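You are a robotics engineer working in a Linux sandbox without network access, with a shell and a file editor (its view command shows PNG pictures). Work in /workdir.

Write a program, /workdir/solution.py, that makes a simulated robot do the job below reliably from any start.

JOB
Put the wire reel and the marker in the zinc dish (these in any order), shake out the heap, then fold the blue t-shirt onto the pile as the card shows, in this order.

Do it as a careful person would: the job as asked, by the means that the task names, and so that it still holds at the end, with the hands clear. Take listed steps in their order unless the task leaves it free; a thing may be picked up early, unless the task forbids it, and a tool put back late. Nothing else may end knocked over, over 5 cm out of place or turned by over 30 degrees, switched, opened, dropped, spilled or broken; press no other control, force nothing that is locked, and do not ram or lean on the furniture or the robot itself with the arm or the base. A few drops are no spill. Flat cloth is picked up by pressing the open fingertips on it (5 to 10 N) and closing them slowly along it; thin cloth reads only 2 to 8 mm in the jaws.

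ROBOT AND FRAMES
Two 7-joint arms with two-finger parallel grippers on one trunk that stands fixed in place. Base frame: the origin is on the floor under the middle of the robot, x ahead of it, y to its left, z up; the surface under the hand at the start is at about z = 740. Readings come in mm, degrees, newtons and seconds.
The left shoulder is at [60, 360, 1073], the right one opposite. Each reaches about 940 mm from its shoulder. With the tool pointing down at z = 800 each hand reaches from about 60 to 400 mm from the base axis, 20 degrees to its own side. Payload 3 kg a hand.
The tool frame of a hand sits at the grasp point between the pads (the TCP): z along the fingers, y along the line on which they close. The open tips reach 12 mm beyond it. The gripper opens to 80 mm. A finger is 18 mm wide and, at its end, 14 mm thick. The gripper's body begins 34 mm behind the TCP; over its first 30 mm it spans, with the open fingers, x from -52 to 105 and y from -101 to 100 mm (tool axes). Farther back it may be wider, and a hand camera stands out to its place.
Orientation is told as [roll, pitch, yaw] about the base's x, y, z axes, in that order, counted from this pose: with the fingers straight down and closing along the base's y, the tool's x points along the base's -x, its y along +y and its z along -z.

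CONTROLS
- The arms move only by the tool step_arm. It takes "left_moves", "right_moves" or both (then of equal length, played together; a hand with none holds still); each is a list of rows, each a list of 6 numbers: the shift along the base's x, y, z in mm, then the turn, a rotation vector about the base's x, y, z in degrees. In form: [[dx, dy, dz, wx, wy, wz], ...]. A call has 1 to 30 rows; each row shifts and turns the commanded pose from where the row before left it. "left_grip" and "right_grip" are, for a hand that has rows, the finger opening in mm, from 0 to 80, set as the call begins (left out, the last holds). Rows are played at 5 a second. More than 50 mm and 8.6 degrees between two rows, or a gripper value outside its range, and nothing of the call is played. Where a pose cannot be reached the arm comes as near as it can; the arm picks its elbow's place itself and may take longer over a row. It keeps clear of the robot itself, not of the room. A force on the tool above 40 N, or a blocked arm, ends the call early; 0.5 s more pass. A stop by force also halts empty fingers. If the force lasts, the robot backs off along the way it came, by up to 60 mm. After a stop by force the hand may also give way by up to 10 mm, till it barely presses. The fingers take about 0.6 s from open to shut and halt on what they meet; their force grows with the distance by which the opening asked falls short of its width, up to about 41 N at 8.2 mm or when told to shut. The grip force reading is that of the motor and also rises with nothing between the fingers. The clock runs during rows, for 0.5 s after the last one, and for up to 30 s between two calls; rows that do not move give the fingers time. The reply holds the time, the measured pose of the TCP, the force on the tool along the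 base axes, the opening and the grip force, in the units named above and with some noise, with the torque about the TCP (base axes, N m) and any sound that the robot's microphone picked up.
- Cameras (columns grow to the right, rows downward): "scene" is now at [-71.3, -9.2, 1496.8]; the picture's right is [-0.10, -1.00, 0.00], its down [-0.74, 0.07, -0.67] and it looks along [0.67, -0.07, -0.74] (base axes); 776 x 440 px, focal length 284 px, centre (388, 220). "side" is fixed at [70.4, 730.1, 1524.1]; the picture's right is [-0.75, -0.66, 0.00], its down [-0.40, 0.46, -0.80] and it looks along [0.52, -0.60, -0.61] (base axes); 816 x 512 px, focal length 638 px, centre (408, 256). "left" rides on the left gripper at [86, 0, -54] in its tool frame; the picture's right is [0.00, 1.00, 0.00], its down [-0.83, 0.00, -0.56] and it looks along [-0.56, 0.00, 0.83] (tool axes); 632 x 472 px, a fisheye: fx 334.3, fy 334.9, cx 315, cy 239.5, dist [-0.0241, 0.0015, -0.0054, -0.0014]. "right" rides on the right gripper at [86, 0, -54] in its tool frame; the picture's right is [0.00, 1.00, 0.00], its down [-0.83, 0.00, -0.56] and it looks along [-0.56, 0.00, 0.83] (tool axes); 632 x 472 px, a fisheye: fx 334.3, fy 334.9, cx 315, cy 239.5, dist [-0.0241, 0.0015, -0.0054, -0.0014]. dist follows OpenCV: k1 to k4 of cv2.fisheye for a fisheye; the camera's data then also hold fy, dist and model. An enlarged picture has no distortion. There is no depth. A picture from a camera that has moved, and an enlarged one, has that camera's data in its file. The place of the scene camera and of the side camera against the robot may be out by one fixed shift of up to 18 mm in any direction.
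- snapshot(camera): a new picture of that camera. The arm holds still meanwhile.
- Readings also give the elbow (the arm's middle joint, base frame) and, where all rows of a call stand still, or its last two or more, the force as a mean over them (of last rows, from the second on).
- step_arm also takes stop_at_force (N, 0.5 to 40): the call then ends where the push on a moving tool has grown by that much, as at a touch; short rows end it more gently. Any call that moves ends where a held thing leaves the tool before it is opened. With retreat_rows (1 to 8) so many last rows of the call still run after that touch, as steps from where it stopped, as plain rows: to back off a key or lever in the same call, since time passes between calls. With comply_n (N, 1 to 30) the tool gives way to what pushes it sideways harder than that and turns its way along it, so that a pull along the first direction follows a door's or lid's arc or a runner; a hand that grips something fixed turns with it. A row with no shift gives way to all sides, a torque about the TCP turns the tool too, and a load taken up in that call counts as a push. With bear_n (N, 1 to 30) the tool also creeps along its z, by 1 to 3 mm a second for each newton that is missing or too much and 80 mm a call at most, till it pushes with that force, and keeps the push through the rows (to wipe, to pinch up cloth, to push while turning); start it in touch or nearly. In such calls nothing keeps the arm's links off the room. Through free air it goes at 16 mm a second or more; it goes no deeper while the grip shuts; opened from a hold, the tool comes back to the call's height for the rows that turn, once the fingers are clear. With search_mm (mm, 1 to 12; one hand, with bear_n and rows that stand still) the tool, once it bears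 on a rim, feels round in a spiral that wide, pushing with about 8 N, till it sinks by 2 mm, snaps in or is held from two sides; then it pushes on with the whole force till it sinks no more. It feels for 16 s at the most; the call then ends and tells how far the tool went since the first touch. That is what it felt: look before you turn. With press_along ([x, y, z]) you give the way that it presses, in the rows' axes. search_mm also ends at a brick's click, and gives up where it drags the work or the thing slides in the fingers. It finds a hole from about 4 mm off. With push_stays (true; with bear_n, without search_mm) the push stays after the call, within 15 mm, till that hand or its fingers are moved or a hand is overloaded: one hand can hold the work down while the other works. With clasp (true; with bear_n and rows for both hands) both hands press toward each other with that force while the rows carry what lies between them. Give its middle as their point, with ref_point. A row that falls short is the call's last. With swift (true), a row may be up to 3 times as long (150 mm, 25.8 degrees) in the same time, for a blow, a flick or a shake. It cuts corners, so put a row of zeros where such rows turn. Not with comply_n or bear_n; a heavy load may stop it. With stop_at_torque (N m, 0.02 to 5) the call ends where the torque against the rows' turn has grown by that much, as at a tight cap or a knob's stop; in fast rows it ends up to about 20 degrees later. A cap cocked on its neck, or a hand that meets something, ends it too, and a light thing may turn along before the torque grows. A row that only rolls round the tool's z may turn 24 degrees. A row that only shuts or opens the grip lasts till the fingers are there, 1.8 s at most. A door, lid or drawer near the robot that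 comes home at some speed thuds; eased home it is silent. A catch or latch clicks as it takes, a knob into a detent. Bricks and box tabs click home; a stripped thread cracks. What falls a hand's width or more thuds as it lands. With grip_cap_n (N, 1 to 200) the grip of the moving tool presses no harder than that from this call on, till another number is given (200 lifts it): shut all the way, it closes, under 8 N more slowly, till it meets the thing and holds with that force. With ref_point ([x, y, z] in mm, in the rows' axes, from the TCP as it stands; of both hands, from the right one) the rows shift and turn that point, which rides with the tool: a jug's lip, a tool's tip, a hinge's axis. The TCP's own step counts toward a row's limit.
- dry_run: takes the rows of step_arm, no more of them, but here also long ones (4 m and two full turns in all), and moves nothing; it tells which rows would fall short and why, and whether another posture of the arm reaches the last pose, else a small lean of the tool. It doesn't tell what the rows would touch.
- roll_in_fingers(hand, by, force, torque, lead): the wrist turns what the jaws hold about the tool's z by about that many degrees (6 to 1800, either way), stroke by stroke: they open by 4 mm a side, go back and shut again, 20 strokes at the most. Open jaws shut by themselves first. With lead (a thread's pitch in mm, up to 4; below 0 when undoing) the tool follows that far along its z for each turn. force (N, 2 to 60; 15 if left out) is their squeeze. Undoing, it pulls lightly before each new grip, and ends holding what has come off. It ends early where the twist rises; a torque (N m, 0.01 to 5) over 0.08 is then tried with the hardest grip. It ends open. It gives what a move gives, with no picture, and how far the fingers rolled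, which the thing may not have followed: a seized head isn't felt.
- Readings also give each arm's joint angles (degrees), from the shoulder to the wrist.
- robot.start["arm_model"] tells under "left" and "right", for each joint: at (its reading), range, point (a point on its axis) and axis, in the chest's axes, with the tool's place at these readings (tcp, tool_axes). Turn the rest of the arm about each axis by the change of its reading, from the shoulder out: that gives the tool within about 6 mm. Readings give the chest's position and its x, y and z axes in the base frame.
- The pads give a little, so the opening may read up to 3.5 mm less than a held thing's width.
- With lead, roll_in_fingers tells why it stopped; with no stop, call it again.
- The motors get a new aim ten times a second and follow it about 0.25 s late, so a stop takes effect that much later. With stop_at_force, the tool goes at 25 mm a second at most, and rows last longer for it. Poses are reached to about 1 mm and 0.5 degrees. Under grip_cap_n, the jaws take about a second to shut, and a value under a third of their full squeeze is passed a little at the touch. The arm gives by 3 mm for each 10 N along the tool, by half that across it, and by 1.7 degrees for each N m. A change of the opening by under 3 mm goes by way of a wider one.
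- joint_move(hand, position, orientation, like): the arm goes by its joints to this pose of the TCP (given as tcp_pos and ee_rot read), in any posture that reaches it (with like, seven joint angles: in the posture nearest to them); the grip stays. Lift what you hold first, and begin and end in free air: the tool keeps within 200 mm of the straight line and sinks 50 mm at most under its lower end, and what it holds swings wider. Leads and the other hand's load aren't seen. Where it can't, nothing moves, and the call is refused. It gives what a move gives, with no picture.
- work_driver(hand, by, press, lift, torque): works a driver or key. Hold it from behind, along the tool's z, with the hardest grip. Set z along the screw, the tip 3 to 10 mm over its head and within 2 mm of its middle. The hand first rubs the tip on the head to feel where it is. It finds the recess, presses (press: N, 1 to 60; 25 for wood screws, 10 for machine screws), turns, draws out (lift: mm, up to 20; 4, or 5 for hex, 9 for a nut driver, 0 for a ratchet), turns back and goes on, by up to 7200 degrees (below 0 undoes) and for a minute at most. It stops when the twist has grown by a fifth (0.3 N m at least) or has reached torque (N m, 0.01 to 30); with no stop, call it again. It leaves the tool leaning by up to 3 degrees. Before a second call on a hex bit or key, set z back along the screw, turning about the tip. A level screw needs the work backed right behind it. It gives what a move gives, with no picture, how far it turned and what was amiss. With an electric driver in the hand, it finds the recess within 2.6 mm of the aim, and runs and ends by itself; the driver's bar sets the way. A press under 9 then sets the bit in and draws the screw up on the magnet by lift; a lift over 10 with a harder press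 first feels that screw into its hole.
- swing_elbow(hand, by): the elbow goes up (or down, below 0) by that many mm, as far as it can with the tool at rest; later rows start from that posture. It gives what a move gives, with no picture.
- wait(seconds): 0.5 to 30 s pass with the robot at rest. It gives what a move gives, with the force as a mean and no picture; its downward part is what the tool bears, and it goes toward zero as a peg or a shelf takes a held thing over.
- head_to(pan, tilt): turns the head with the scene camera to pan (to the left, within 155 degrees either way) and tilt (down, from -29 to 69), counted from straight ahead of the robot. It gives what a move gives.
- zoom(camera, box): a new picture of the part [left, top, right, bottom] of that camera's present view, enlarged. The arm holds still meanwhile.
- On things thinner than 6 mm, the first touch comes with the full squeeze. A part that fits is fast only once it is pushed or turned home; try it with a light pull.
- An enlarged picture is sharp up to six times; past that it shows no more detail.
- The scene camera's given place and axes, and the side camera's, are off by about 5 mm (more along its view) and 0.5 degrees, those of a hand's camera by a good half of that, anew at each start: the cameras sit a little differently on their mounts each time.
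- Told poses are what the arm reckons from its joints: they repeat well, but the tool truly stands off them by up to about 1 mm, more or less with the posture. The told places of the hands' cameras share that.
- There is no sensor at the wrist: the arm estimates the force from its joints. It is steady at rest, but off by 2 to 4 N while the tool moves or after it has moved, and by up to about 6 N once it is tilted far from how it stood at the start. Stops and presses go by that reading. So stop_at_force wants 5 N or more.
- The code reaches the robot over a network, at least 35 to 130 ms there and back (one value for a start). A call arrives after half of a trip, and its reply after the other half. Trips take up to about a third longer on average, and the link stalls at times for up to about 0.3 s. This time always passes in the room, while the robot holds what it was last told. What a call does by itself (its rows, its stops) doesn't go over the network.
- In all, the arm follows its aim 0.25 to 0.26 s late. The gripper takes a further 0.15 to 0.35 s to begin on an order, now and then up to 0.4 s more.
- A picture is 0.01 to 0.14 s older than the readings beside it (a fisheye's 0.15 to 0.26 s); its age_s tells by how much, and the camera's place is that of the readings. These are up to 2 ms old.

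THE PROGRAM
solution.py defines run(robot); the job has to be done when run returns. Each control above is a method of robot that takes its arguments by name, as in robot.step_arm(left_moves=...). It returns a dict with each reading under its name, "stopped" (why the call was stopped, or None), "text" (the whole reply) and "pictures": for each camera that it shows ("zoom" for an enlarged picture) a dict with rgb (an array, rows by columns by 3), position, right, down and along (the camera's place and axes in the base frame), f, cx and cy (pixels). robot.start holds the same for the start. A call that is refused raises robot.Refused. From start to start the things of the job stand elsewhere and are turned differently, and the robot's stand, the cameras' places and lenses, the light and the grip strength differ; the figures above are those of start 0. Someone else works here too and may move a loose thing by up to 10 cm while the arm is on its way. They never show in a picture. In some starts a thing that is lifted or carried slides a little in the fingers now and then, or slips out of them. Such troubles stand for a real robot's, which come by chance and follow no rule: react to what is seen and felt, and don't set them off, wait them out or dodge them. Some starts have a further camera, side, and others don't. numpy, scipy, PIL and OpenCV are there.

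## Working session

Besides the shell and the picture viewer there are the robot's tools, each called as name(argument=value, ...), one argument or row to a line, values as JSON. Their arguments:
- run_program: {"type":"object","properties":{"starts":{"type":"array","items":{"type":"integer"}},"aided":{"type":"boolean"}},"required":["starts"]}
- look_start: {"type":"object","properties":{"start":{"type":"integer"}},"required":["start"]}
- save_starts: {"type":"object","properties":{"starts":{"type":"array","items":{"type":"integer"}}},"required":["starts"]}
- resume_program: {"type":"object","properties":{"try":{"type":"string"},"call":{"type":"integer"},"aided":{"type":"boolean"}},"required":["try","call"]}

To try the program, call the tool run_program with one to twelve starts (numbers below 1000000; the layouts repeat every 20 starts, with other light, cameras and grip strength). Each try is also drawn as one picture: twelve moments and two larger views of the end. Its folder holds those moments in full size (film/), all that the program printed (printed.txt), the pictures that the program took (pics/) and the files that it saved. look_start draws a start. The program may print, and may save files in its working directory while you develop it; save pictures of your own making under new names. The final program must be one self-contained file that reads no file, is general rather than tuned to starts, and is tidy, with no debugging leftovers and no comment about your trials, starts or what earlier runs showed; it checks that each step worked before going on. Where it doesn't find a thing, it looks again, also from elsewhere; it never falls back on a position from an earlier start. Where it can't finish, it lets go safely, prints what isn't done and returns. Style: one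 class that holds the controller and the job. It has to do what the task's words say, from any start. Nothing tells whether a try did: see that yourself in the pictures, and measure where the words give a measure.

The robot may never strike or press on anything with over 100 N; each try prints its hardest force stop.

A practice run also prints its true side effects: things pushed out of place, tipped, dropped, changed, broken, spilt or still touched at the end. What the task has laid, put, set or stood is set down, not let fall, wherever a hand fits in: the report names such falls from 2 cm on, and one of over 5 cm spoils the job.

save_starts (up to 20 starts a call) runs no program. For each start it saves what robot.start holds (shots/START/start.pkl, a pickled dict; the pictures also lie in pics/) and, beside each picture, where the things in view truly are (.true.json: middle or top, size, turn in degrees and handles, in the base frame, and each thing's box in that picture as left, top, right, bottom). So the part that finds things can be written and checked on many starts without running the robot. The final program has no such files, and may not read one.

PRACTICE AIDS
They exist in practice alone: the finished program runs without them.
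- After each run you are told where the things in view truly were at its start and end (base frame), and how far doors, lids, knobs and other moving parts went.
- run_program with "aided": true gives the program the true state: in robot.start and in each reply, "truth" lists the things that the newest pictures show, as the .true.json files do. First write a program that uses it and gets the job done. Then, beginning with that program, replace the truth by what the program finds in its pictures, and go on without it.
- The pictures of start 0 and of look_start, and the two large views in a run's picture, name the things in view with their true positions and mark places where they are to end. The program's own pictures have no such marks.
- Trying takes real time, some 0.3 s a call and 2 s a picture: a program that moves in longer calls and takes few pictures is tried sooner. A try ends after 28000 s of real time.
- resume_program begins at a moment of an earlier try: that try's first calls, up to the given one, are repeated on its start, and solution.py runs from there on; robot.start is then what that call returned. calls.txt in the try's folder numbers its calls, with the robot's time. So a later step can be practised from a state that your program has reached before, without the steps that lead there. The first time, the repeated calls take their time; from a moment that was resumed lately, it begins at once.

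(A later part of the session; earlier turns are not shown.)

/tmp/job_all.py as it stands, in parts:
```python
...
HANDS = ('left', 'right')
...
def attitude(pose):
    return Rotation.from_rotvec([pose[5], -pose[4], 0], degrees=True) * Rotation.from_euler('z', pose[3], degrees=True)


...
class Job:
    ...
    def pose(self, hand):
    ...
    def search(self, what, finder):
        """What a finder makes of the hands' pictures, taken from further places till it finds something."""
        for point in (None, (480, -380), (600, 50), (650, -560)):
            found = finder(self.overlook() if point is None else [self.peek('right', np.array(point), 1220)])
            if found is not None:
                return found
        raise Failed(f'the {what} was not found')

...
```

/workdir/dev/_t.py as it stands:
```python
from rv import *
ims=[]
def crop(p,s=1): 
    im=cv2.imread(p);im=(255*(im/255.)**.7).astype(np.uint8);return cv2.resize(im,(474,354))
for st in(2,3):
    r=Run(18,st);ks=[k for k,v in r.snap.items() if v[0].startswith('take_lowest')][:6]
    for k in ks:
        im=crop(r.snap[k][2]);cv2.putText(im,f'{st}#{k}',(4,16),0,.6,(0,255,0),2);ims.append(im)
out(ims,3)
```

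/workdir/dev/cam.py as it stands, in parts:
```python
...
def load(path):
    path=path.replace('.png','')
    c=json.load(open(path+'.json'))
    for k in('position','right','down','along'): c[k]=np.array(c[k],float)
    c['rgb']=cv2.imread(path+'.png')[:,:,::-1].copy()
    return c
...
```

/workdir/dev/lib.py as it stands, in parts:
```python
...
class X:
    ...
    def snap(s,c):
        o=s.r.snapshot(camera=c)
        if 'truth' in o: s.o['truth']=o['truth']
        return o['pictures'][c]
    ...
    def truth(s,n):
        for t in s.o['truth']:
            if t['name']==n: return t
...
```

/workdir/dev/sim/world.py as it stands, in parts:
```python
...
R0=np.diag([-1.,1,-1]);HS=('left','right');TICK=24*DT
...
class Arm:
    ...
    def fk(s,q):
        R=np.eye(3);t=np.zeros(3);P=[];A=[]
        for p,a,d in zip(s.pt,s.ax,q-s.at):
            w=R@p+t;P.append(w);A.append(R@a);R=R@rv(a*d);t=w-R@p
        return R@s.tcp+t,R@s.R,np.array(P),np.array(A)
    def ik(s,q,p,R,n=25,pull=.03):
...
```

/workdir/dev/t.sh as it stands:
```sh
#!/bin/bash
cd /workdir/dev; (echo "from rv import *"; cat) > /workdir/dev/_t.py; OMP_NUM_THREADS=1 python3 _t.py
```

View /workdir/dev/out/a.png

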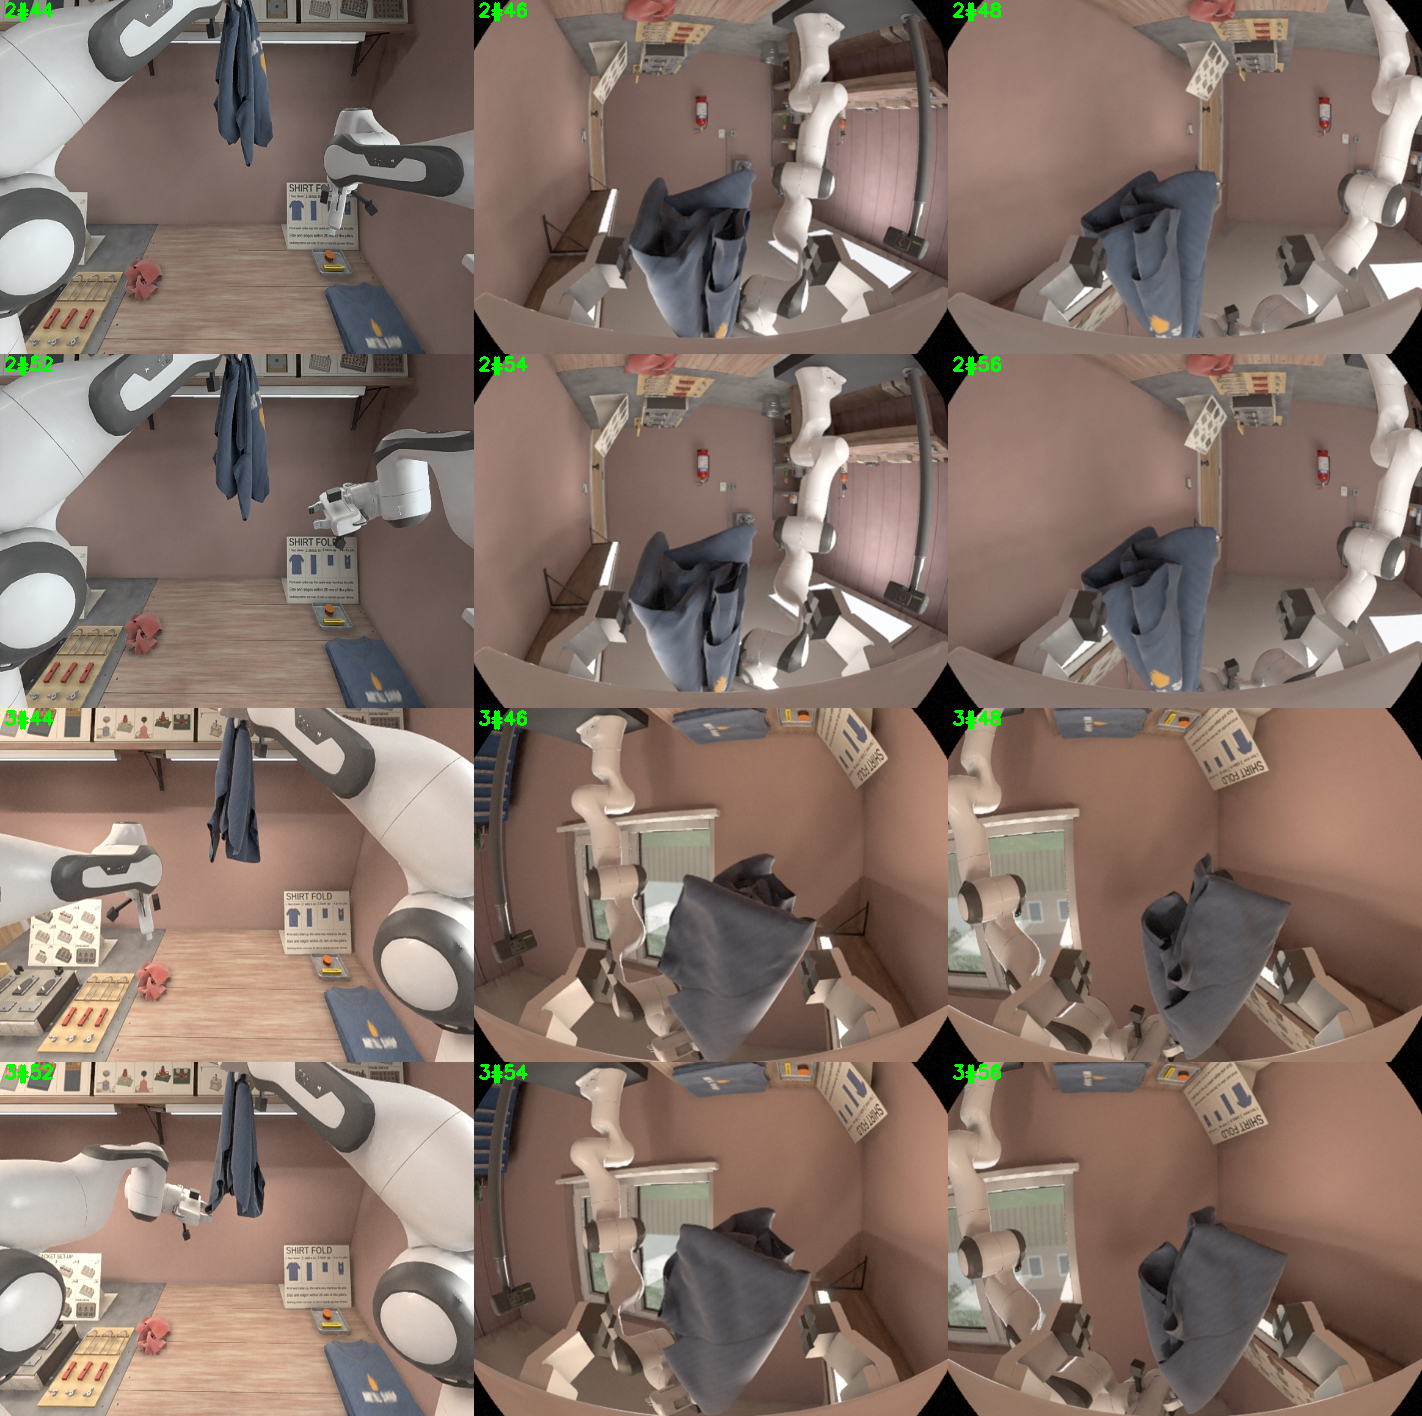

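```bash
cd /workdir/dev; ./t.sh <<'E'
ims=[]
def crop(p,x0=0,x1=1): 
    im=cv2.imread(p);im=(255*(im/255.)**.6).astype(np.uint8);w=im.shape[1];return cv2.resize(im[:380,int(w*.27):int(w*.73)],(300,320))
for st in(8,4,7,3):
    r=Run(18,st);ks=[k for k,v in r.snap.items() if v[1]=='scene']
    ks=[k for k in ks if r.snap[k][0].startswith('take_lowest') or r.snap[k][0].startswith('front_view<open')]
    if st==3: ks=ks[5:]
    for k in ks[1:7]:
        im=crop(r.snap[k][2]);cv2.putText(im,f'{st}#{k}',(4,16),0,.6,(0,255,0),2);ims.append(im)
        c=ld(r.snap[k][2]);t=r.truth[k];print(st,k,r.snap[k][0][:10],t.astype(int).tolist())
        for p,col in zip(G['project'](c,t),[(0,255,0)]*2+[(0,255,255)]*2+[(0,0,255)]):
            if p[0]==p[0]: cv2.circle(im,(int((p[0]-776*.27)*300/(776*.46)),int(p[1]*320/380)),3,col,-1)
out(ims,6)
E
```

```text
8 55 take_lowes [[627, -39, 964], [586, -108, 1170], [621, -5, 1611], [565, -10, 1259], [599, -35, 1638]]
8 68 front_view [[505, -359, 1407], [553, -119, 1118], [525, 348, 1408], [524, 86, 1081], [501, 296, 1403]]
8 73 take_lowes [[595, 9, 1614], [560, 2, 1296], [651, 90, 933], [543, 5, 1122], [583, 62, 987]]
8 85 front_view [[502, -374, 1413], [557, -112, 1123], [521, 362, 1448], [499, 59, 1069], [504, 307, 1354]]
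8 90 take_lowes [[650, -126, 969], [600, -66, 1146], [581, 11, 1616], [610, -62, 1237], [598, -63, 1605]]
8 103 front_view [[512, -366, 1451], [567, -100, 1090], [529, 355, 1443], [506, 40, 1060], [518, 298, 1343]]
4 56 take_lowes [[680, -124, 1017], [630, -196, 1167], [630, -94, 1614], [629, -30, 1385], [622, -98, 1633]]
4 68 front_view [[534, -391, 1423], [480, -218, 1116], [526, 249, 1381], [535, 82, 1139], [516, 223, 1380]]
4 73 take_lowes [[603, -82, 1620], [572, -1, 1322], [576, -4, 949], [628, -112, 1137], [651, -51, 995]]
4 83 front_view [[534, -409, 1418], [484, -182, 1128], [509, 293, 1440], [521, -23, 1026], [512, 233, 1309]]
4 88 take_lowes [[622, -141, 965], [542, -137, 1179], [570, -57, 1600], [670, -70, 1214], [603, -107, 1560]]
4 101 front_view [[508, -435, 1430], [513, -155, 1118], [508, 314, 1452], [520, -38, 1052], [512, 243, 1311]]
7 55 take_lowes [[639, -63, 965], [661, 57, 1143], [598, 4, 1610], [542, -35, 1253], [589, -35, 1631]]
7 67 front_view [[503, -341, 1423], [541, -108, 1112], [514, 356, 1424], [536, 85, 1083], [505, 300, 1402]]
7 72 take_lowes [[598, 14, 1625], [560, 21, 1292], [663, -8, 933], [626, -48, 1138], [602, 66, 1004]]
7 84 front_view [[511, -348, 1419], [527, -130, 1101], [531, 365, 1376], [505, 46, 1040], [495, 291, 1332]]
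7 89 take_lowes [[691, -56, 949], [620, 71, 1130], [613, 1, 1589], [549, -75, 1201], [588, -9, 1570]]
7 102 front_view [[518, -365, 1419], [524, -87, 1051], [533, 375, 1381], [501, 19, 1065], [494, 288, 1334]]
3 115 front_view [[517, 376, 1415], [521, 107, 1077], [549, -361, 1381], [549, 11, 1041], [538, -276, 1293]]
3 120 take_lowes [[564, 35, 921], [600, -47, 1100], [599, -30, 1616], [664, -59, 1141], [606, -34, 1516]]
3 133 front_view [[511, 382, 1423], [490, 106, 1074], [547, -366, 1369], [522, 24, 1020], [540, -266, 1273]]
3 138 take_lowes [[589, -7, 1618], [631, 79, 1254], [615, 7, 905], [637, 32, 1142], [700, 48, 994]]
3 151 front_view [[502, 382, 1431], [511, 74, 1103], [511, -376, 1393], [545, 19, 1038], [522, -282, 1278]]
3 176 take_lowes [[661, 125, 1201], [701, 38, 1471], [673, 70, 1266], [684, -22, 1451], [659, 10, 1427]]
```

View /workdir/dev/out/a.png

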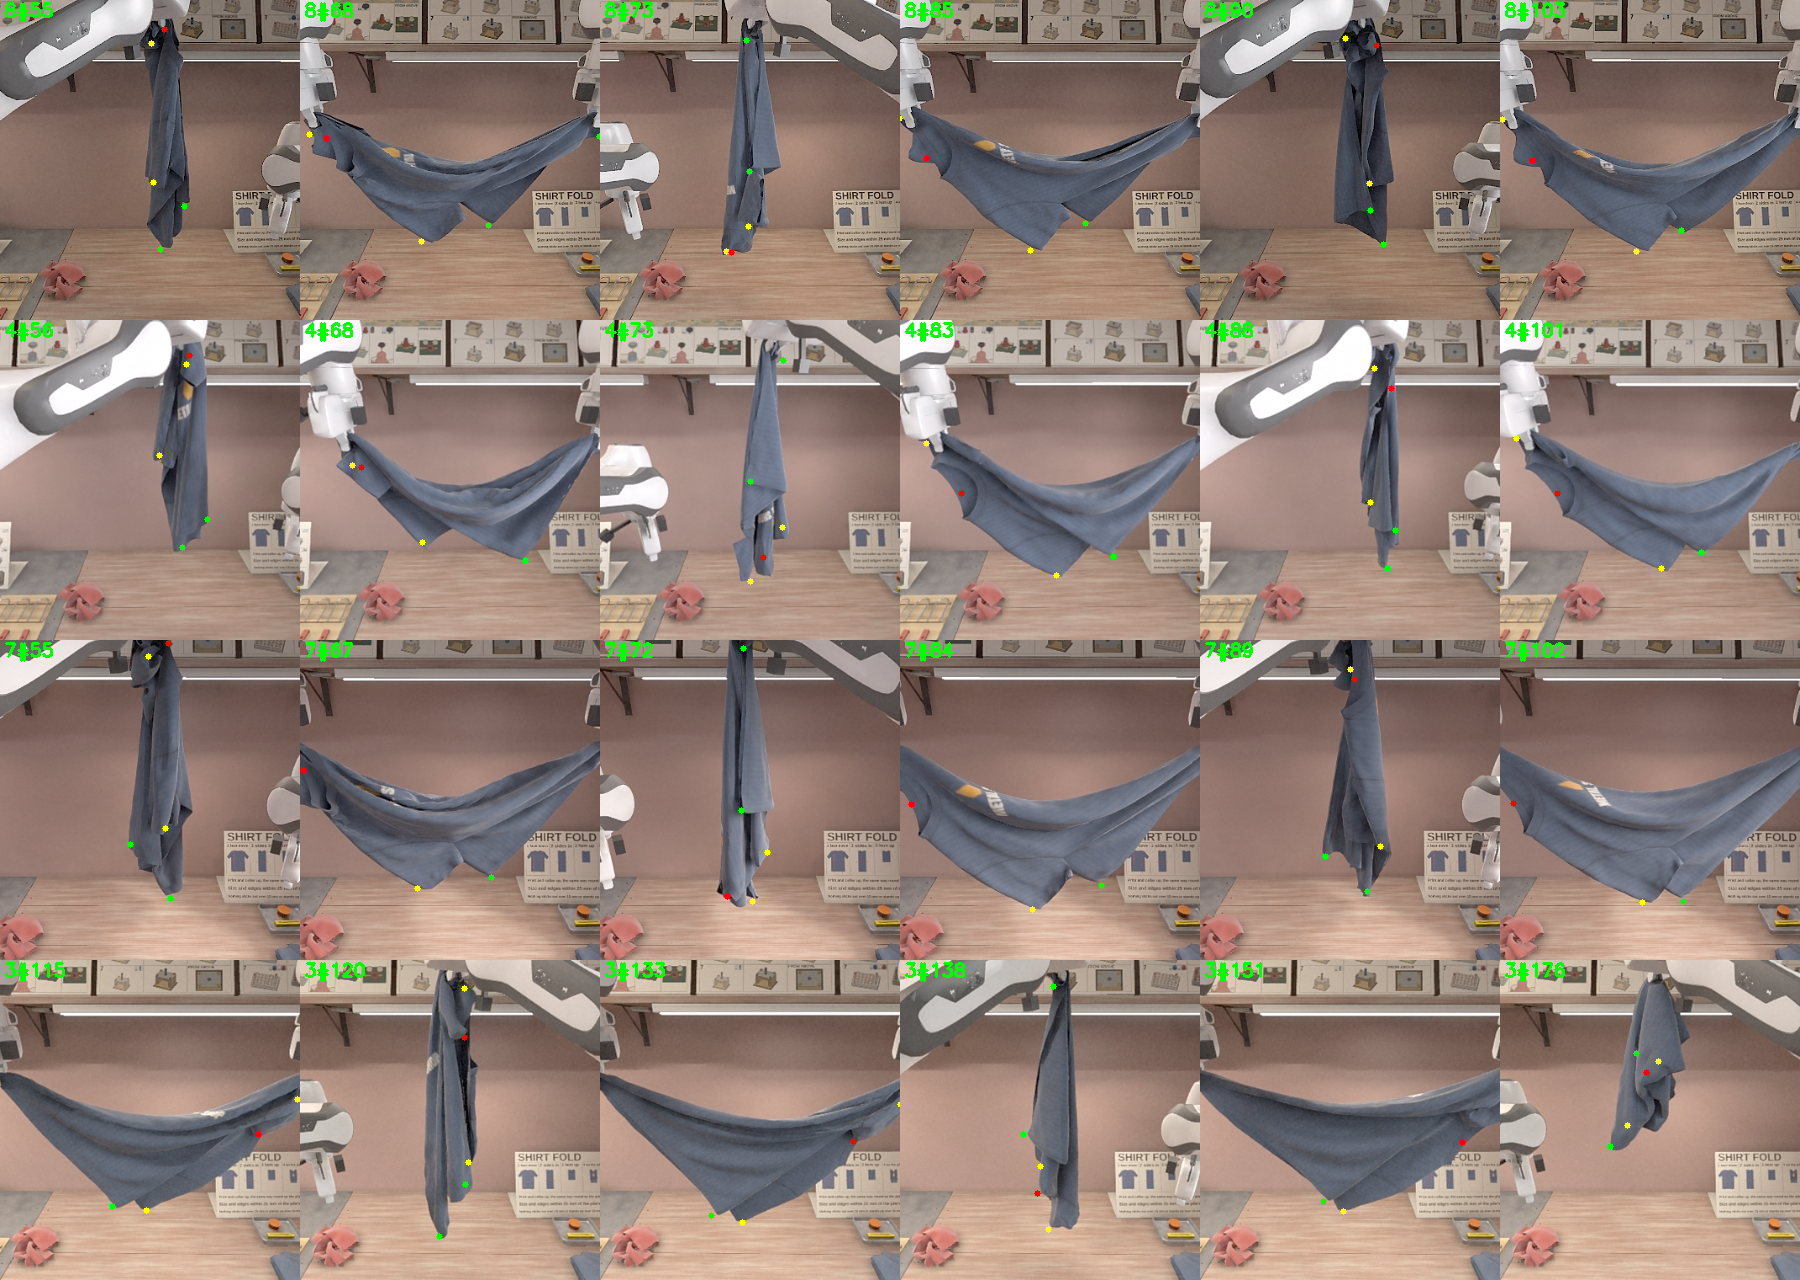

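```bash
cd /workdir/dev; ./t.sh <<'E'
import re
for st in (8,4,7,3,10,18,15,17,5,0,1,2):
    r=Run(18,st);sag=[];t=None;hands=None
    for l in r.L:
        if l.startswith('   sag'): sag.append([round(float(x)) for x in l.split()[1:]])
        m=re.search(r' l:(\S+) .* r:(\S+) ',l)
        if m: hands=np.array([m[1].split(','),m[2].split(',')],float)
        if l.startswith('     shirt'): t=np.array([x.split(',') for x in l.split()[1:6]],float)
        if l.startswith('   diagonal'):
            d=np.linalg.norm(t[:,None]-hands,axis=2).min(1).round().astype(int)
            print(st,l.split()[1:],sag,'hand-span',int(np.linalg.norm(hands[0]-hands[1])),'dist to hand',d.tolist());sag=[]
E
```

```text
8 ['642.43', '118530'] [[74, 632, 649], [56, 649, 659]] hand-span 659 dist to hand [37, 385, 37, 426, 44]
8 ['676.06', '130059'] [[57, 665, 675], [47, 674, 681]] hand-span 674 dist to hand [39, 390, 35, 455, 84]
8 ['648.89', '134487'] [[73, 639, 655], [59, 655, 665]] hand-span 665 dist to hand [32, 422, 33, 470, 94]
8 ['712.22', '191133'] [[74, 702, 717], [54, 717, 725]] hand-span 717 dist to hand [444, 27, 527, 24, 377]
4 ['601.1', '114570'] [[63, 592, 605], [49, 605, 613]] hand-span 604 dist to hand [29, 353, 54, 331, 53]
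4 ['647.82', '145665'] [[50, 639, 647]] hand-span 638 dist to hand [29, 369, 45, 489, 124]
4 ['648.29', '136836'] [[92, 638, 664], [74, 663, 678]] hand-span 677 dist to hand [28, 405, 49, 489, 125]
4 ['656.25', '133371'] [[74, 647, 664], [65, 664, 676]] hand-span 676 dist to hand [36, 365, 26, 469, 85]
4 ['679.74', '137637'] [[86, 668, 690], [62, 691, 702]] hand-span 701 dist to hand [37, 443, 28, 495, 113]
4 ['688.98', '142632'] [[78, 678, 696], [50, 696, 704]] hand-span 695 dist to hand [34, 441, 39, 511, 130]
7 ['651.94', '123516'] [[58, 642, 652], [47, 652, 659]] hand-span 652 dist to hand [22, 390, 32, 426, 43]
7 ['672.68', '143352'] [[59, 662, 673], [47, 673, 680]] hand-span 672 dist to hand [20, 391, 65, 489, 113]
7 ['668.73', '151290'] [[81, 658, 678], [58, 677, 687]] hand-span 688 dist to hand [25, 460, 63, 491, 116]
7 ['653.47', '152829'] [[71, 644, 660], [52, 659, 667]] hand-span 667 dist to hand [29, 409, 40, 497, 140]
7 ['636.26', '144126'] [[60, 627, 638], [78, 638, 657]] hand-span 658 dist to hand [36, 382, 15, 501, 151]
7 ['670.59', '139806'] [[60, 660, 671], [46, 671, 677]] hand-span 671 dist to hand [39, 390, 43, 500, 125]
3 ['678.37', '135675'] [[95, 668, 695], [77, 694, 708]] hand-span 708 dist to hand [28, 433, 61, 522, 161]
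3 ['693.08', '147105'] [[97, 683, 710], [62, 710, 721]] hand-span 721 dist to hand [25, 438, 63, 529, 181]
3 ['699.83', '151488'] [[87, 689, 710], [62, 709, 720]] hand-span 721 dist to hand [25, 437, 44, 524, 175]
3 ['691.42', '113229'] [[80, 682, 700], [62, 700, 711]] hand-span 711 dist to hand [18, 429, 36, 439, 104]
3 ['708.46', '189981'] [[64, 698, 709], [57, 710, 719]] hand-span 719 dist to hand [29, 423, 38, 510, 368]
10 ['687.62', '193725'] [[68, 677, 690], [50, 691, 699]] hand-span 691 dist to hand [438, 27, 513, 32, 377]
18 ['603.42', '161676'] [[-27, 593, 593]] hand-span 593 dist to hand [170, 359, 43, 404, 340]
18 ['714.82', '144081'] [[87, 704, 725], [56, 724, 733]] hand-span 733 dist to hand [37, 424, 7, 494, 353]
18 ['695.73', '93123'] [[86, 684, 706], [65, 705, 717]] hand-span 718 dist to hand [36, 422, 36, 271, 122]
18 ['713.1', '195390'] [[70, 704, 718], [51, 717, 724]] hand-span 716 dist to hand [35, 437, 35, 520, 376]
15 ['716.42', '84474'] [[70, 707, 720], [59, 720, 730]] hand-span 729 dist to hand [36, 338, 50, 360, 290]
15 ['705.53', '214407'] [[90, 694, 717], [64, 719, 730]] hand-span 728 dist to hand [37, 423, 35, 545, 406]
15 ['708.89', '177678'] [[74, 699, 714], [59, 715, 725]] hand-span 724 dist to hand [37, 428, 37, 487, 313]
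17 ['600.55', '110385'] [[81, 590, 612], [62, 611, 624]] hand-span 623 dist to hand [32, 389, 47, 322, 28]
17 ['683.0', '201420'] [[70, 674, 688], [57, 687, 696]] hand-span 696 dist to hand [36, 400, 34, 534, 325]
5 ['722.32', '207882'] [[50, 712, 720]] hand-span 713 dist to hand [422, 28, 545, 39, 399]
0 ['588.22', '103248'] [[52, 577, 587], [48, 586, 594]] hand-span 587 dist to hand [226, 166, 198, 15, 157]
0 ['605.01', '96534'] [[55, 595, 605], [44, 605, 612]] hand-span 605 dist to hand [232, 176, 199, 43, 80]
0 ['692.49', '177930'] [[62, 683, 694], [53, 694, 702]] hand-span 700 dist to hand [27, 408, 307, 455, 72]
0 ['627.93', '163584'] [[95, 619, 647], [62, 646, 658]] hand-span 657 dist to hand [34, 405, 267, 417, 46]
1 ['712.21', '182106'] [[59, 702, 712], [53, 712, 720]] hand-span 710 dist to hand [467, 24, 525, 27, 345]
1 ['663.96', '195039'] [[65, 653, 666], [44, 665, 671]] hand-span 665 dist to hand [436, 23, 562, 32, 384]
2 ['700.88', '163161'] [[58, 692, 702], [44, 700, 706]] hand-span 701 dist to hand [452, 31, 509, 27, 333]
2 ['585.62', '127485'] [[45, 576, 583]] hand-span 576 dist to hand [39, 381, 29, 249, 37]
```

```bash
cd /workdir/dev; ./t.sh <<'E'
ims=[]
def crop(p): 
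    im=cv2.imread(p);im=(255*(im/255.)**.6).astype(np.uint8);w=im.shape[1];return cv2.resize(im[:380,int(w*.2):int(w*.8)],(440,360))
for st,ks in((10,None),(5,None),(15,None),(18,None),(17,None),(2,None),(8,None)):
    r=Run(18,st);ks=[k for k,v in r.snap.items() if v[1]=='scene' and v[0].startswith('front_view<open')]
    for k in {10:ks[:1],5:ks[:1],15:ks[:3],18:ks[:4],17:ks[:2],2:[],8:ks[3:4]}[st]:
        im=crop(r.snap[k][2]);cv2.putText(im,f'{st}#{k}',(4,16),0,.6,(0,255,0),2);ims.append(im)
        c=ld(r.snap[k][2]);t=r.truth[k]
        for p,col in zip(G['project'](c,t),[(0,255,0)]*2+[(0,255,255)]*2+[(0,0,255)]):
            if p[0]==p[0]: cv2.circle(im,(int((p[0]-776*.2)*440/(776*.6)),int(p[1]*360/380)),3,col,-1)
out(ims,4)
E
```

```text
(no output)
```

View /workdir/dev/out/a.png

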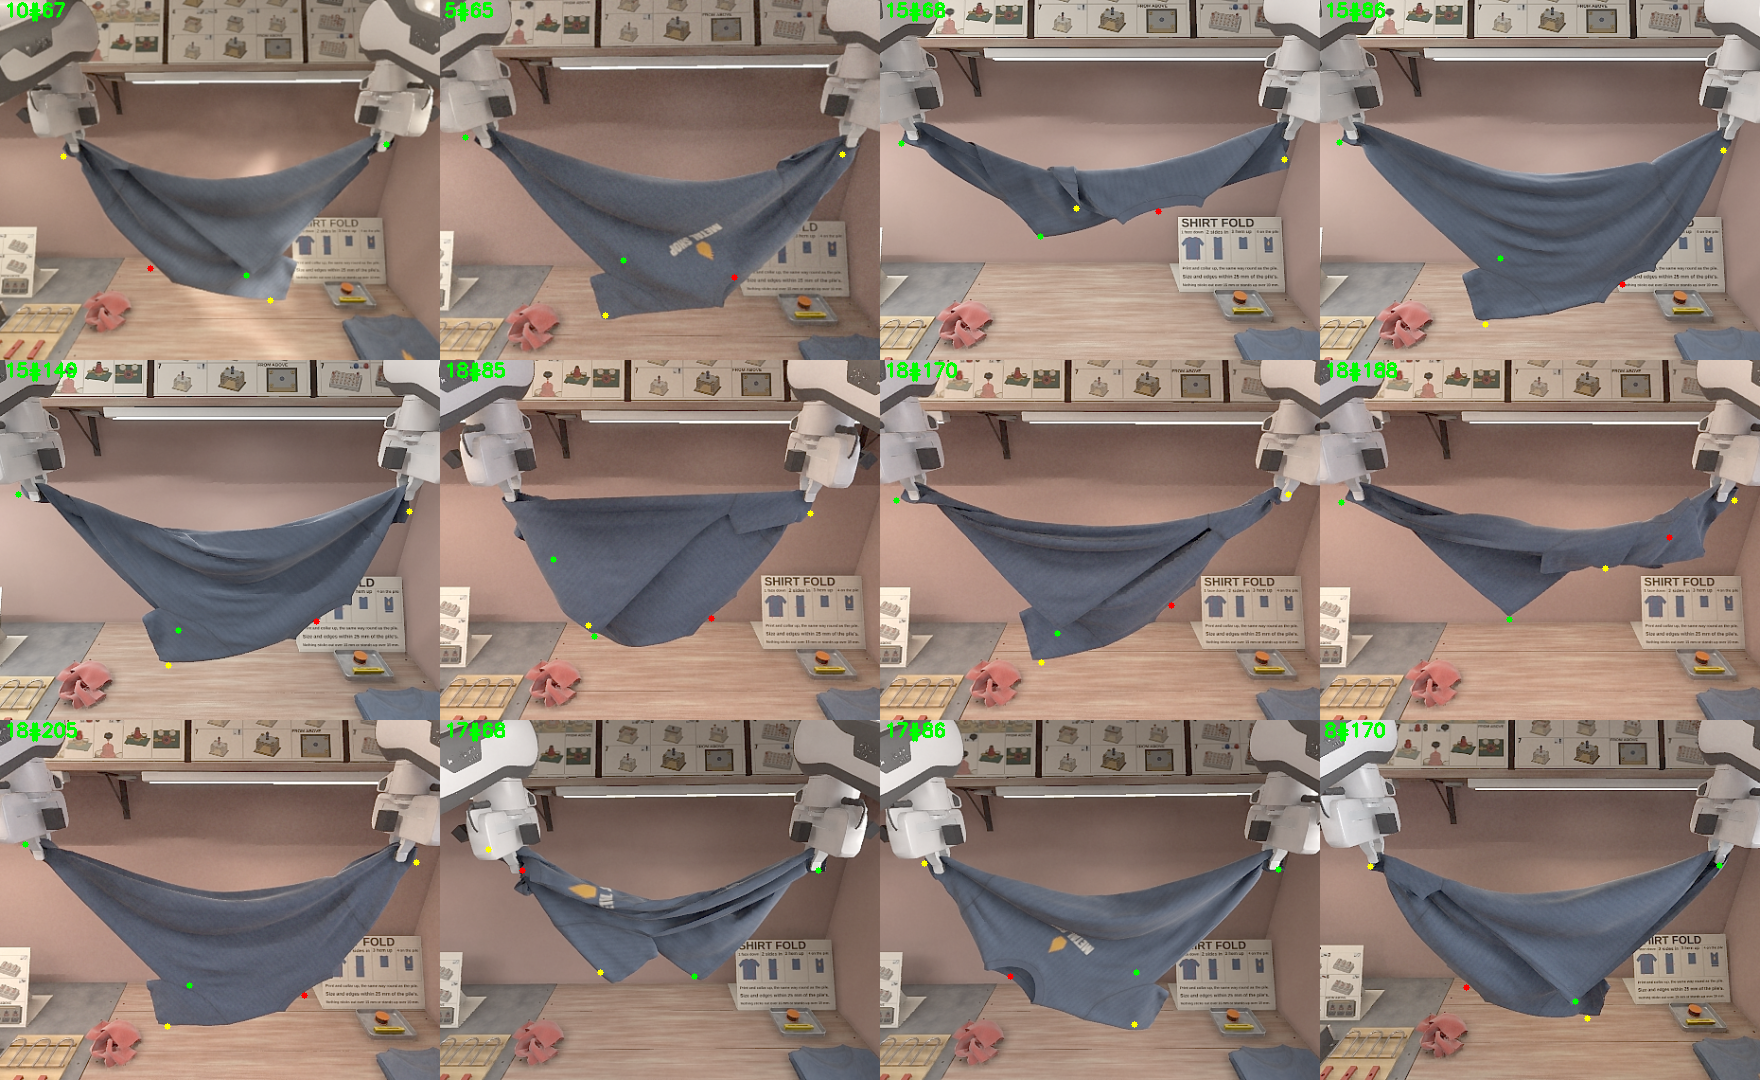

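```bash
cd /workdir/dev; ./t.sh <<'E'
ims=[]
for st,k in((8,110),(4,109),(4,192),(7,109),(7,156),(3,159),(0,169),(2,201),(8,178),(18,93),(10,76),(5,73),(15,157),(1,145),(17,94),(1,231)):
    r=Run(18,st);ims.append(r.img(k,scale=1.2,x=(200,1000),y=(-480,460)))
out(ims,4)
E
```

```text
(no output)
```

View /workdir/dev/out/a.png

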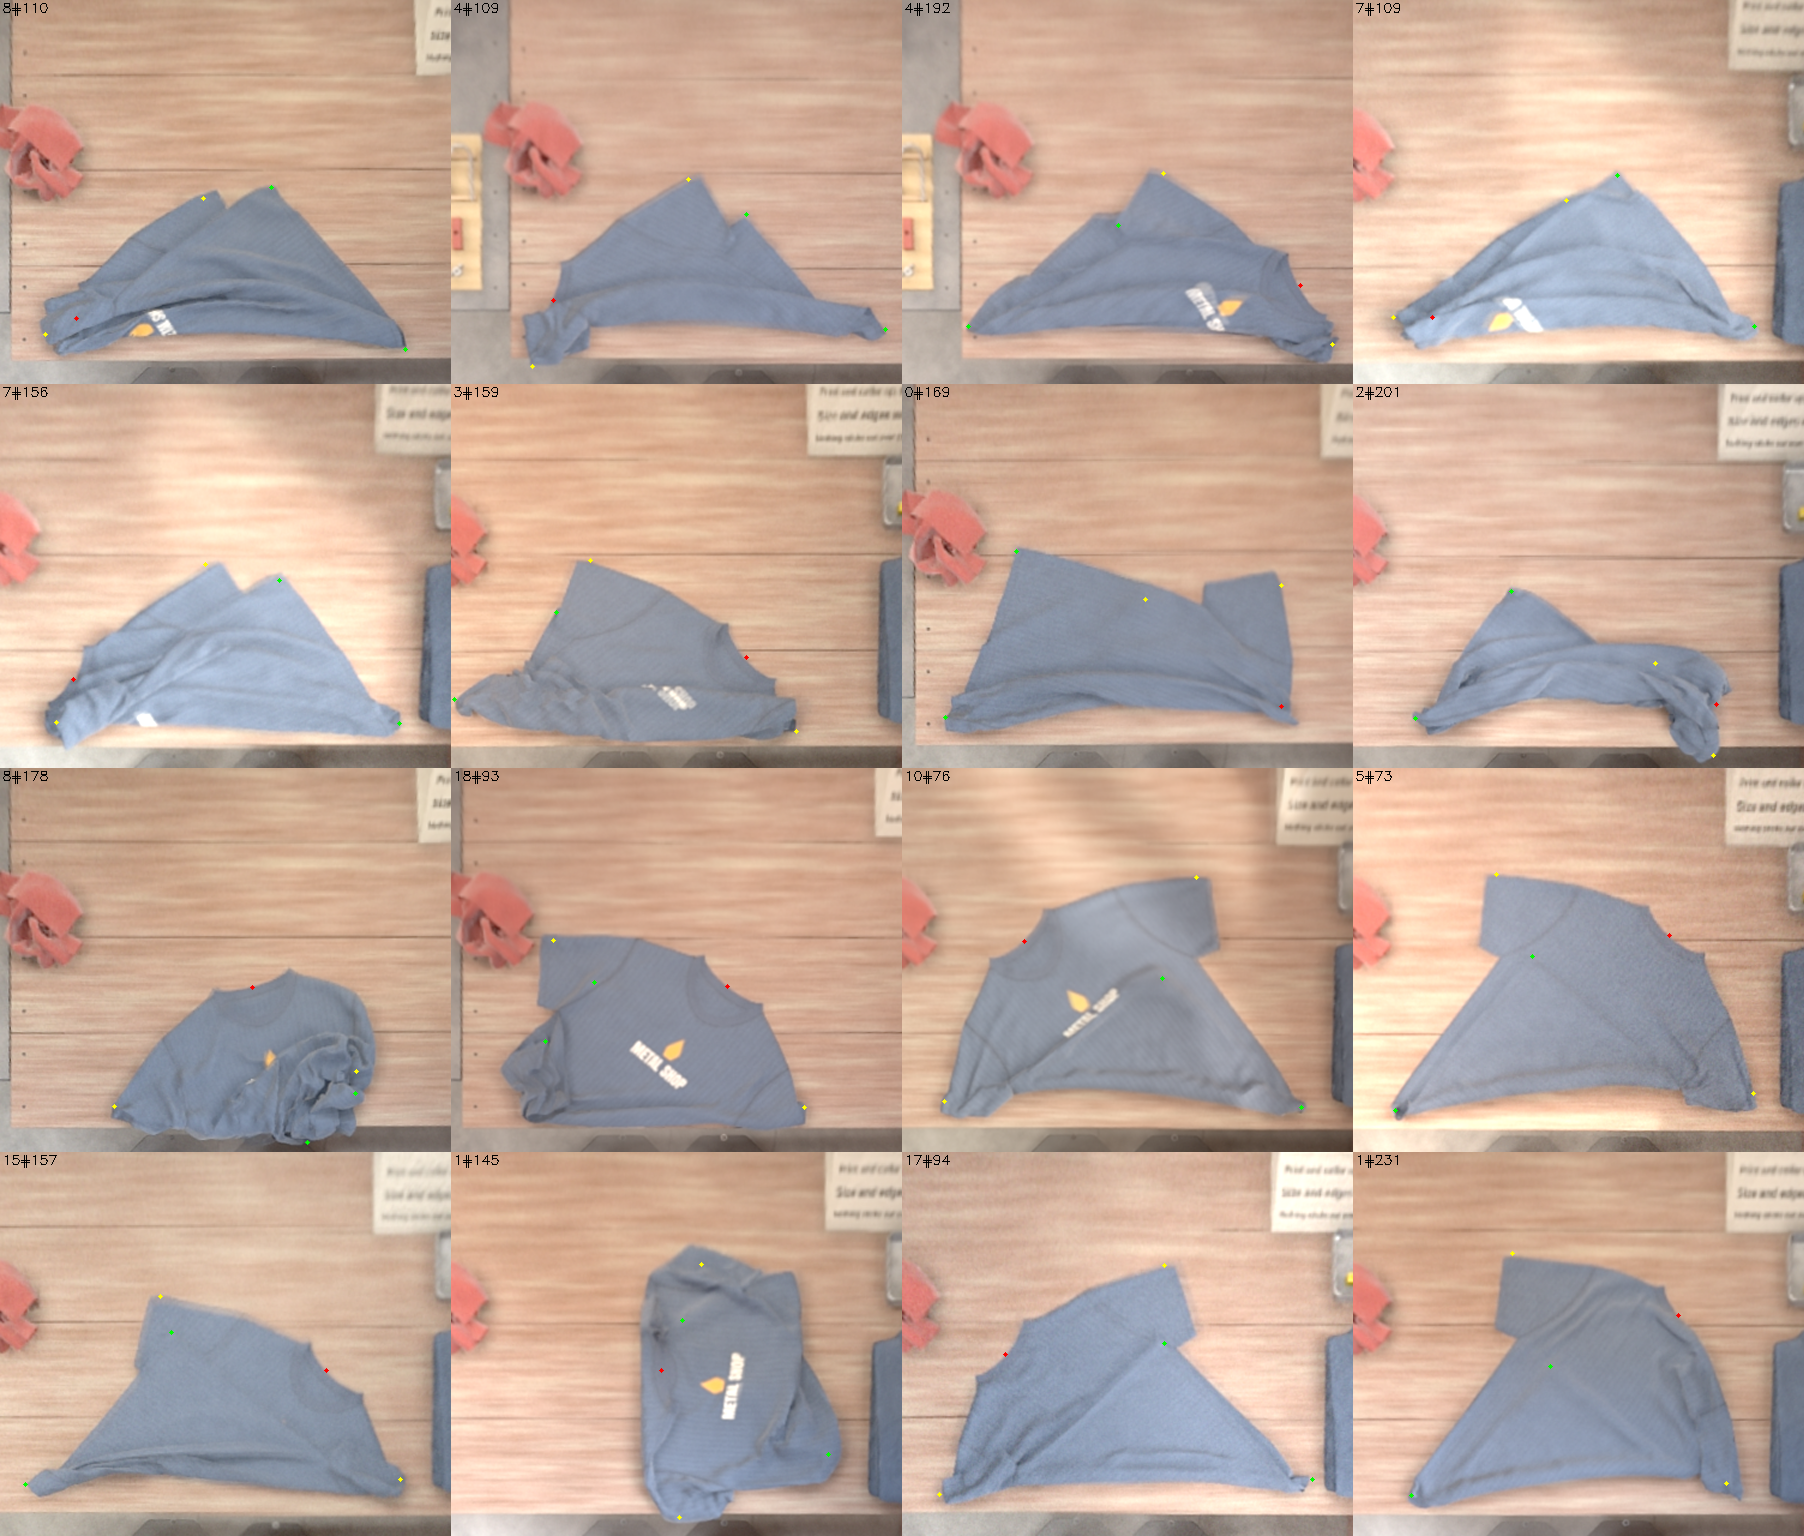

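```bash
cd /workdir/runs; grep -B4 -A3 "passed its" 018_start8/log.txt | grep -v "     shirt" | cut -c1-250; echo; grep -B5 -A1 "out of reach" 018_start0/log.txt | grep -v "     shirt"| cut -c1-250; echo;  grep -B4 -A3 "held thing" 018_start1/log.txt | grep -v "     shirt"| cut -c1-250; grep -B6 "^FAILED" 018_start18/log.txt | head -8 | cut -c1-250; python3 - <<'E'
import pickle
m=pickle.load(open('/workdir/shots/3/start.pkl','rb'))['arm_model']['right'];print(m['range'])
E
```

```text
#121 t172.0|2006 pinch<grab_heap 6  r:438,-41,761 F0,-1,1 w70.0 r[0,0,0] q[-83,-46,130,130,67,36,-4]
#122 t172.9|2021 pinch<grab_heap 2  r:438,-40,758 F0,0,2 w70.0 r[0,0,0] q[-83,-46,130,130,67,36,-5]
#123 t176.1|2072 pinch<grab_heap 1  r:438,-40,757 F0,-1,7 w4.9 r[0,0,0] q[-84,-46,131,130,68,37,-5]
#124 t177.3|2125 carry<hang_up 9  l:442,287,1240 F1,0,-2 w79.9 r[-1,1,-39] q[-9,-31,15,122,8,89,-36] r:438,-40,913 F1,1,0 w4.9 r[0,0,0] q[-60,-32,101,135,45,47,10]
     ! stopped in row 4 (left hand): the force on the tool passed its limit at 40 N (the readings are from after the stop); the commanded pose is now the measured one
FAILED the shirt slipped out or the hand met something
#125 t178.1|2161 put_down<shake_out 10  r:442,-42,919 F1,-1,-1 w4.9 r[0,0,0] q[-59,-31,99,135,44,48,9]
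     ! stopped in row 2 (right hand): the force on the tool passed its limit at 40 N (the readings are from after the stop); the commanded pose is now the measured one
#126 t179.5|2179 let_go<put_down 1  r:441,-41,919 F2,-1,0 w79.9 r[0,0,0] q[-59,-31,100,135,44,48,9]
#127 t180.2|2187 let_go<put_down 1  r:441,-42,1010 F2,1,0 w79.9 r[0,0,0] q[-45,-32,80,131,37,60,13]
#128 t182.2|2191 rest<overlook 6  l:330,203,1400 F0,-2,0 w79.9 r[0,0,0] q[-16,-38,23,99,16,116,10] r:331,-216,1400 F0,0,2 w79.9 r[0,0,0] q[-28,-42,26,99,19,118,1]

   lowest 1075.54 [632, 70, 1060] 0.08
#94 t149.5|1976 carry<take_lowest 4  l:634,58,1088 F0,-1,0 w80.1 r[0,-72,-80] q[4,10,13,118,89,57,-124]
#95 t151.8|2008 take_lowest<open_in_air 1  l:634,59,1089 F2,-3,0 w3.9 r[0,-72,-80] q[4,10,13,118,90,57,-124]
#96 t155.8|2099 carry<sweep 9  l:862,32,1243 F-2,4,1 w3.9 r[44,-16,-96] q[12,42,18,52,-17,42,-62] r:862,-46,1246 F0,-3,2 w4.9 r[-42,-15,96] q[8,42,25,51,-21,46,-61]
#97 t159.2|2164 carry<sweep 14  l:772,38,1193 F-1,-1,1 w3.9 r[20,-9,-92] q[-15,60,88,59,-70,83,-43] r:772,-52,1191 F-1,0,0 w4.7 r[-18,-9,91] q[-6,39,49,62,-32,70,-54]
     ! left hand out of reach, approached as far as the arm can: row 3 (row 3: the arm would meet the other arm; short by 25.0 mm and 4.0 degrees) / right hand out of reach, approached as far as the arm can: row 3 (row 3: the arm would meet the other
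FAILED the shirt slipped out or the hand met something

#57 t80.8|765 carry<take_lowest 5  r:607,67,1255 F-1,-1,1 w80.0 r[0,-72,80] q[7,5,25,104,80,45,-99]
#58 t86.4|838 take_lowest<open_in_air 1  r:607,67,1255 F-1,0,0 w1.9 r[0,-72,80] q[7,5,25,105,81,45,-100]
#59 t88.8|898 carry<hang_up 5  l:570,259,1231 F-1,-1,0 w4.8 r[0,0,-40] q[-3,-8,13,104,2,84,-30] r:570,-50,1330 F1,0,0 w1.9 r[-1,-6,40] q[12,9,23,71,-4,95,-6]
#60 t90.2|947 hang_up<open_in_air 1  l:570,259,1230 F-1,-1,2 w79.7 r[0,0,-40] q[-3,-8,13,104,2,84,-30]
     ! stopped in row 1 (right hand): the held thing left the tool; the commanded pose is now the measured one
#61 t92.0|961 carry<hang_up 5  l:500,340,1150 F-1,-2,2 w79.7 r[0,0,-60] q[-3,-22,5,130,2,72,-59] r:599,0,1640 F0,1,-1 w0.0 r[0,-68,33] q[16,10,23,50,-8,53,3]
#62 t94.1|964 carry<shake 8  r:599,0,1640 F1,1,0 w0.0 r[1,-68,33] q[16,10,23,50,-8,53,3]
#63 t0.0|965 take_lowest<open_in_air snapshot scene
--
#233 t354.3|3717 pinch<pinch_mirrored 2  l:755,-21,764 F0,-1,2 w44.2 r[12,-1,-116] q[10,69,28,65,-38,42,-70] r:469,-301,756 F0,-1,1 w43.8 r[0,0,24] q[-10,24,12,149,-31,9,7]
#234 t356.9|3755 pinch<pinch_mirrored 1  l:756,-21,759 F0,0,6 w1.6 r[12,-1,-116] q[10,69,28,64,-38,42,-70] r:469,-301,755 F-2,-1,7 w2.9 r[0,0,24] q[-10,24,12,149,-31,9,7]
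#235 t359.4|3841 carry<sweep 6  l:640,93,1148 F1,0,4 w1.3 r[0,0,-112] q[-14,19,46,88,-14,78,-79] r:494,-256,1148 F-1,1,0 w2.9 r[0,0,68] q[-21,-24,30,128,13,73,-65]
#236 t360.5|3865 carry<sweep 4  l:605,122,1227 F-1,2,4 w0.0 r[2,0,-106] q[-19,8,46,89,-6,84,-79] r:497,-238,1224 F-2,1,1 w2.9 r[-2,-1,74] q[-19,-23,28,118,11,81,-68]
     ! stopped in row 3 (left hand): the held thing left the tool; the commanded pose is now the measured one
FAILED the shirt slipped out or the hand met something
#237 t362.9|3905 put_down<shake_out 8  r:452,-131,848 F0,0,1 w2.9 r[0,0,74] q[-8,12,36,146,-17,25,-31]
#238 t365.2|3926 let_go<put_down 1  r:453,-130,848 F0,0,1 w80.0 r[0,0,73] q[-8,12,36,146,-17,25,-31]
#56 t0.0|730 take_lowest<open_in_air snapshot right
     shirt 627,21,1327 593,-13,1304 585,-71,1282 616,49,1267 622,-102,1334 top 1665 open 0.08
   lowest 1283.65 [602, 37, 1269] 0.08
#57 t79.4|762 carry<take_lowest 4  r:603,48,1296 F-3,2,-4 w80.0 r[0,-72,81] q[4,2,25,103,78,49,-94]
#58 t81.2|822 take_lowest<open_in_air 1  r:603,49,1297 F-1,5,-4 w1.6 r[0,-72,80] q[4,2,25,103,78,49,-94]
#59 t83.2|911 carry<hang_up 5  l:570,260,1230 F2,-2,0 w5.1 r[0,0,-40] q[0,-8,10,104,2,84,-30] r:571,-50,1330 F0,2,-2 w0.3 r[-1,-6,40] q[9,9,26,71,-4,95,-6]
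FAILED the shirt slipped out or the hand met something
[[-164.0, 164.0], [-99.0, 99.0], [-164.0, 164.0], [6.0, 174.0], [-164.0, 164.0], [-33.0, 179.0], [-209.0, 119.0]]
```

```bash
cd /workdir/dev; ./t.sh <<'E'
from world import Arm,R0
A={h:Arm(h) for h in HANDS};rng=np.random.default_rng(0)
def feas(h,pose,n=14):
    R=attitude(pose).as_matrix()@R0;out=[]
    for k in range(n):
        q0=np.radians([0,10,0,150,0,20,0]) if k==0 else rng.uniform(*A[h].lim.T)
        q=A[h].ik(q0,np.array(pose[:3],float),R,60,0)
        p,Q=A[h].fk(q)[:2]
        if np.linalg.norm(p-pose[:3])<2 and np.abs(Q-R).max()<.02: out.append((np.minimum(q-A[h].lim[:,0],A[h].lim[:,1]-q).min().round(2),k,np.degrees(q).round().astype(int).tolist(),A[h].fk(q)[2][3].round().astype(int).tolist()))
    return sorted(out)[::-1][:2]
for y in(-430,-480,-520):
  for lean in((0,0),(0,20),(0,35),(20,0),(-20,0)):
    print(y,lean,feas('right',np.r_[300,y,795,90,lean]))
E
```

```text
-430 (0, 0) [(np.float64(0.04), 9, [80, 18, -71, 172, 82, 17, -162], [158, -254, 1366]), (np.float64(0.04), 6, [-114, 19, 72, 172, -83, 18, -50], [80, -508, 1363])]
-430 (0, 20) [(np.float64(0.07), 6, [51, -43, -110, 170, -68, 32, -79], [-28, -593, 1284]), (np.float64(0.04), 5, [-60, 1, 43, 172, 55, 23, -160], [142, -390, 1388])]
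-430 (0, 35) [(np.float64(0.19), 3, [-145, 83, 66, 163, -75, 68, -83], [-158, -603, 1080]), (np.float64(0.19), 1, [-145, 82, 66, 163, -75, 67, -83], [-156, -605, 1085])]
-430 (20, 0) [(np.float64(0.14), 4, [12, 4, -22, 166, 154, 11, 107], [165, -369, 1382]), (np.float64(0.08), 3, [59, -32, -114, 170, -140, 18, -10], [25, -565, 1325])]
-430 (-20, 0) [(np.float64(0.22), 9, [-85, -86, 104, 161, 84, 90, -155], [110, -37, 1076]), (np.float64(0.22), 4, [63, -69, -101, 161, -80, 82, -51], [-5, -665, 1170])]
-480 (0, 0) [(np.float64(0.26), 9, [-48, 19, 31, 150, 146, -17, 104], [203, -457, 1350]), (np.float64(0.25), 10, [6, 20, -44, 153, -130, -19, 5], [230, -401, 1349])]
-480 (0, 20) [(np.float64(0.19), 6, [33, -81, -108, 163, -85, 71, -79], [-161, -599, 1096]), (np.float64(0.15), 7, [-129, -16, 106, 166, 64, 38, -174], [190, -324, 1371])]
-480 (0, 35) [(np.float64(0.28), 1, [34, -82, -111, 158, -70, 70, -89], [-161, -600, 1088]), (np.float64(0.26), 5, [40, -67, -111, 159, -60, 57, -95], [-124, -612, 1171])]
-480 (20, 0) [(np.float64(0.18), 1, [-119, 28, 60, 164, -142, 10, -12], [32, -557, 1332]), (np.float64(0.16), 4, [-73, 10, 46, 161, 155, 6, 87], [148, -448, 1375])]
-480 (-20, 0) [(np.float64(0.25), 13, [-120, 55, 78, 160, -75, 70, -61], [-4, -633, 1241]), (np.float64(0.16), 3, [-118, -22, 108, 165, 32, 33, -132], [195, -273, 1357])]
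-520 (0, 0) [(np.float64(0.22), 7, [-3, 22, -41, 148, -135, -20, 4], [234, -425, 1342]), (np.float64(0.22), 2, [-63, 22, 39, 148, 136, -20, 106], [188, -493, 1342])]
-520 (0, 20) [(np.float64(0.24), 12, [-141, 61, 73, 160, -72, 54, -88], [-117, -602, 1203]), (np.float64(0.21), 11, [36, 16, -66, 162, 58, 38, -175], [201, -352, 1368])]
-520 (0, 35) [(np.float64(0.34), 8, [-140, 64, 70, 155, -55, 58, -101], [-118, -610, 1184]), (np.float64(0.33), 11, [-145, 78, 71, 153, -65, 70, -95], [-153, -605, 1112])]
-520 (20, 0) [(np.float64(0.21), 6, [93, -15, -130, 157, 152, 2, 79], [131, -488, 1365]), (np.float64(0.12), 4, [-145, 51, 64, 167, -119, 28, -60], [-115, -575, 1246])]
-520 (-20, 0) [(np.float64(0.31), 6, [-107, -77, 105, 156, 78, 76, -167], [228, -84, 1124]), (np.float64(0.3), 5, [72, 74, -75, 157, 76, 73, -167], [230, -89, 1139])]
```

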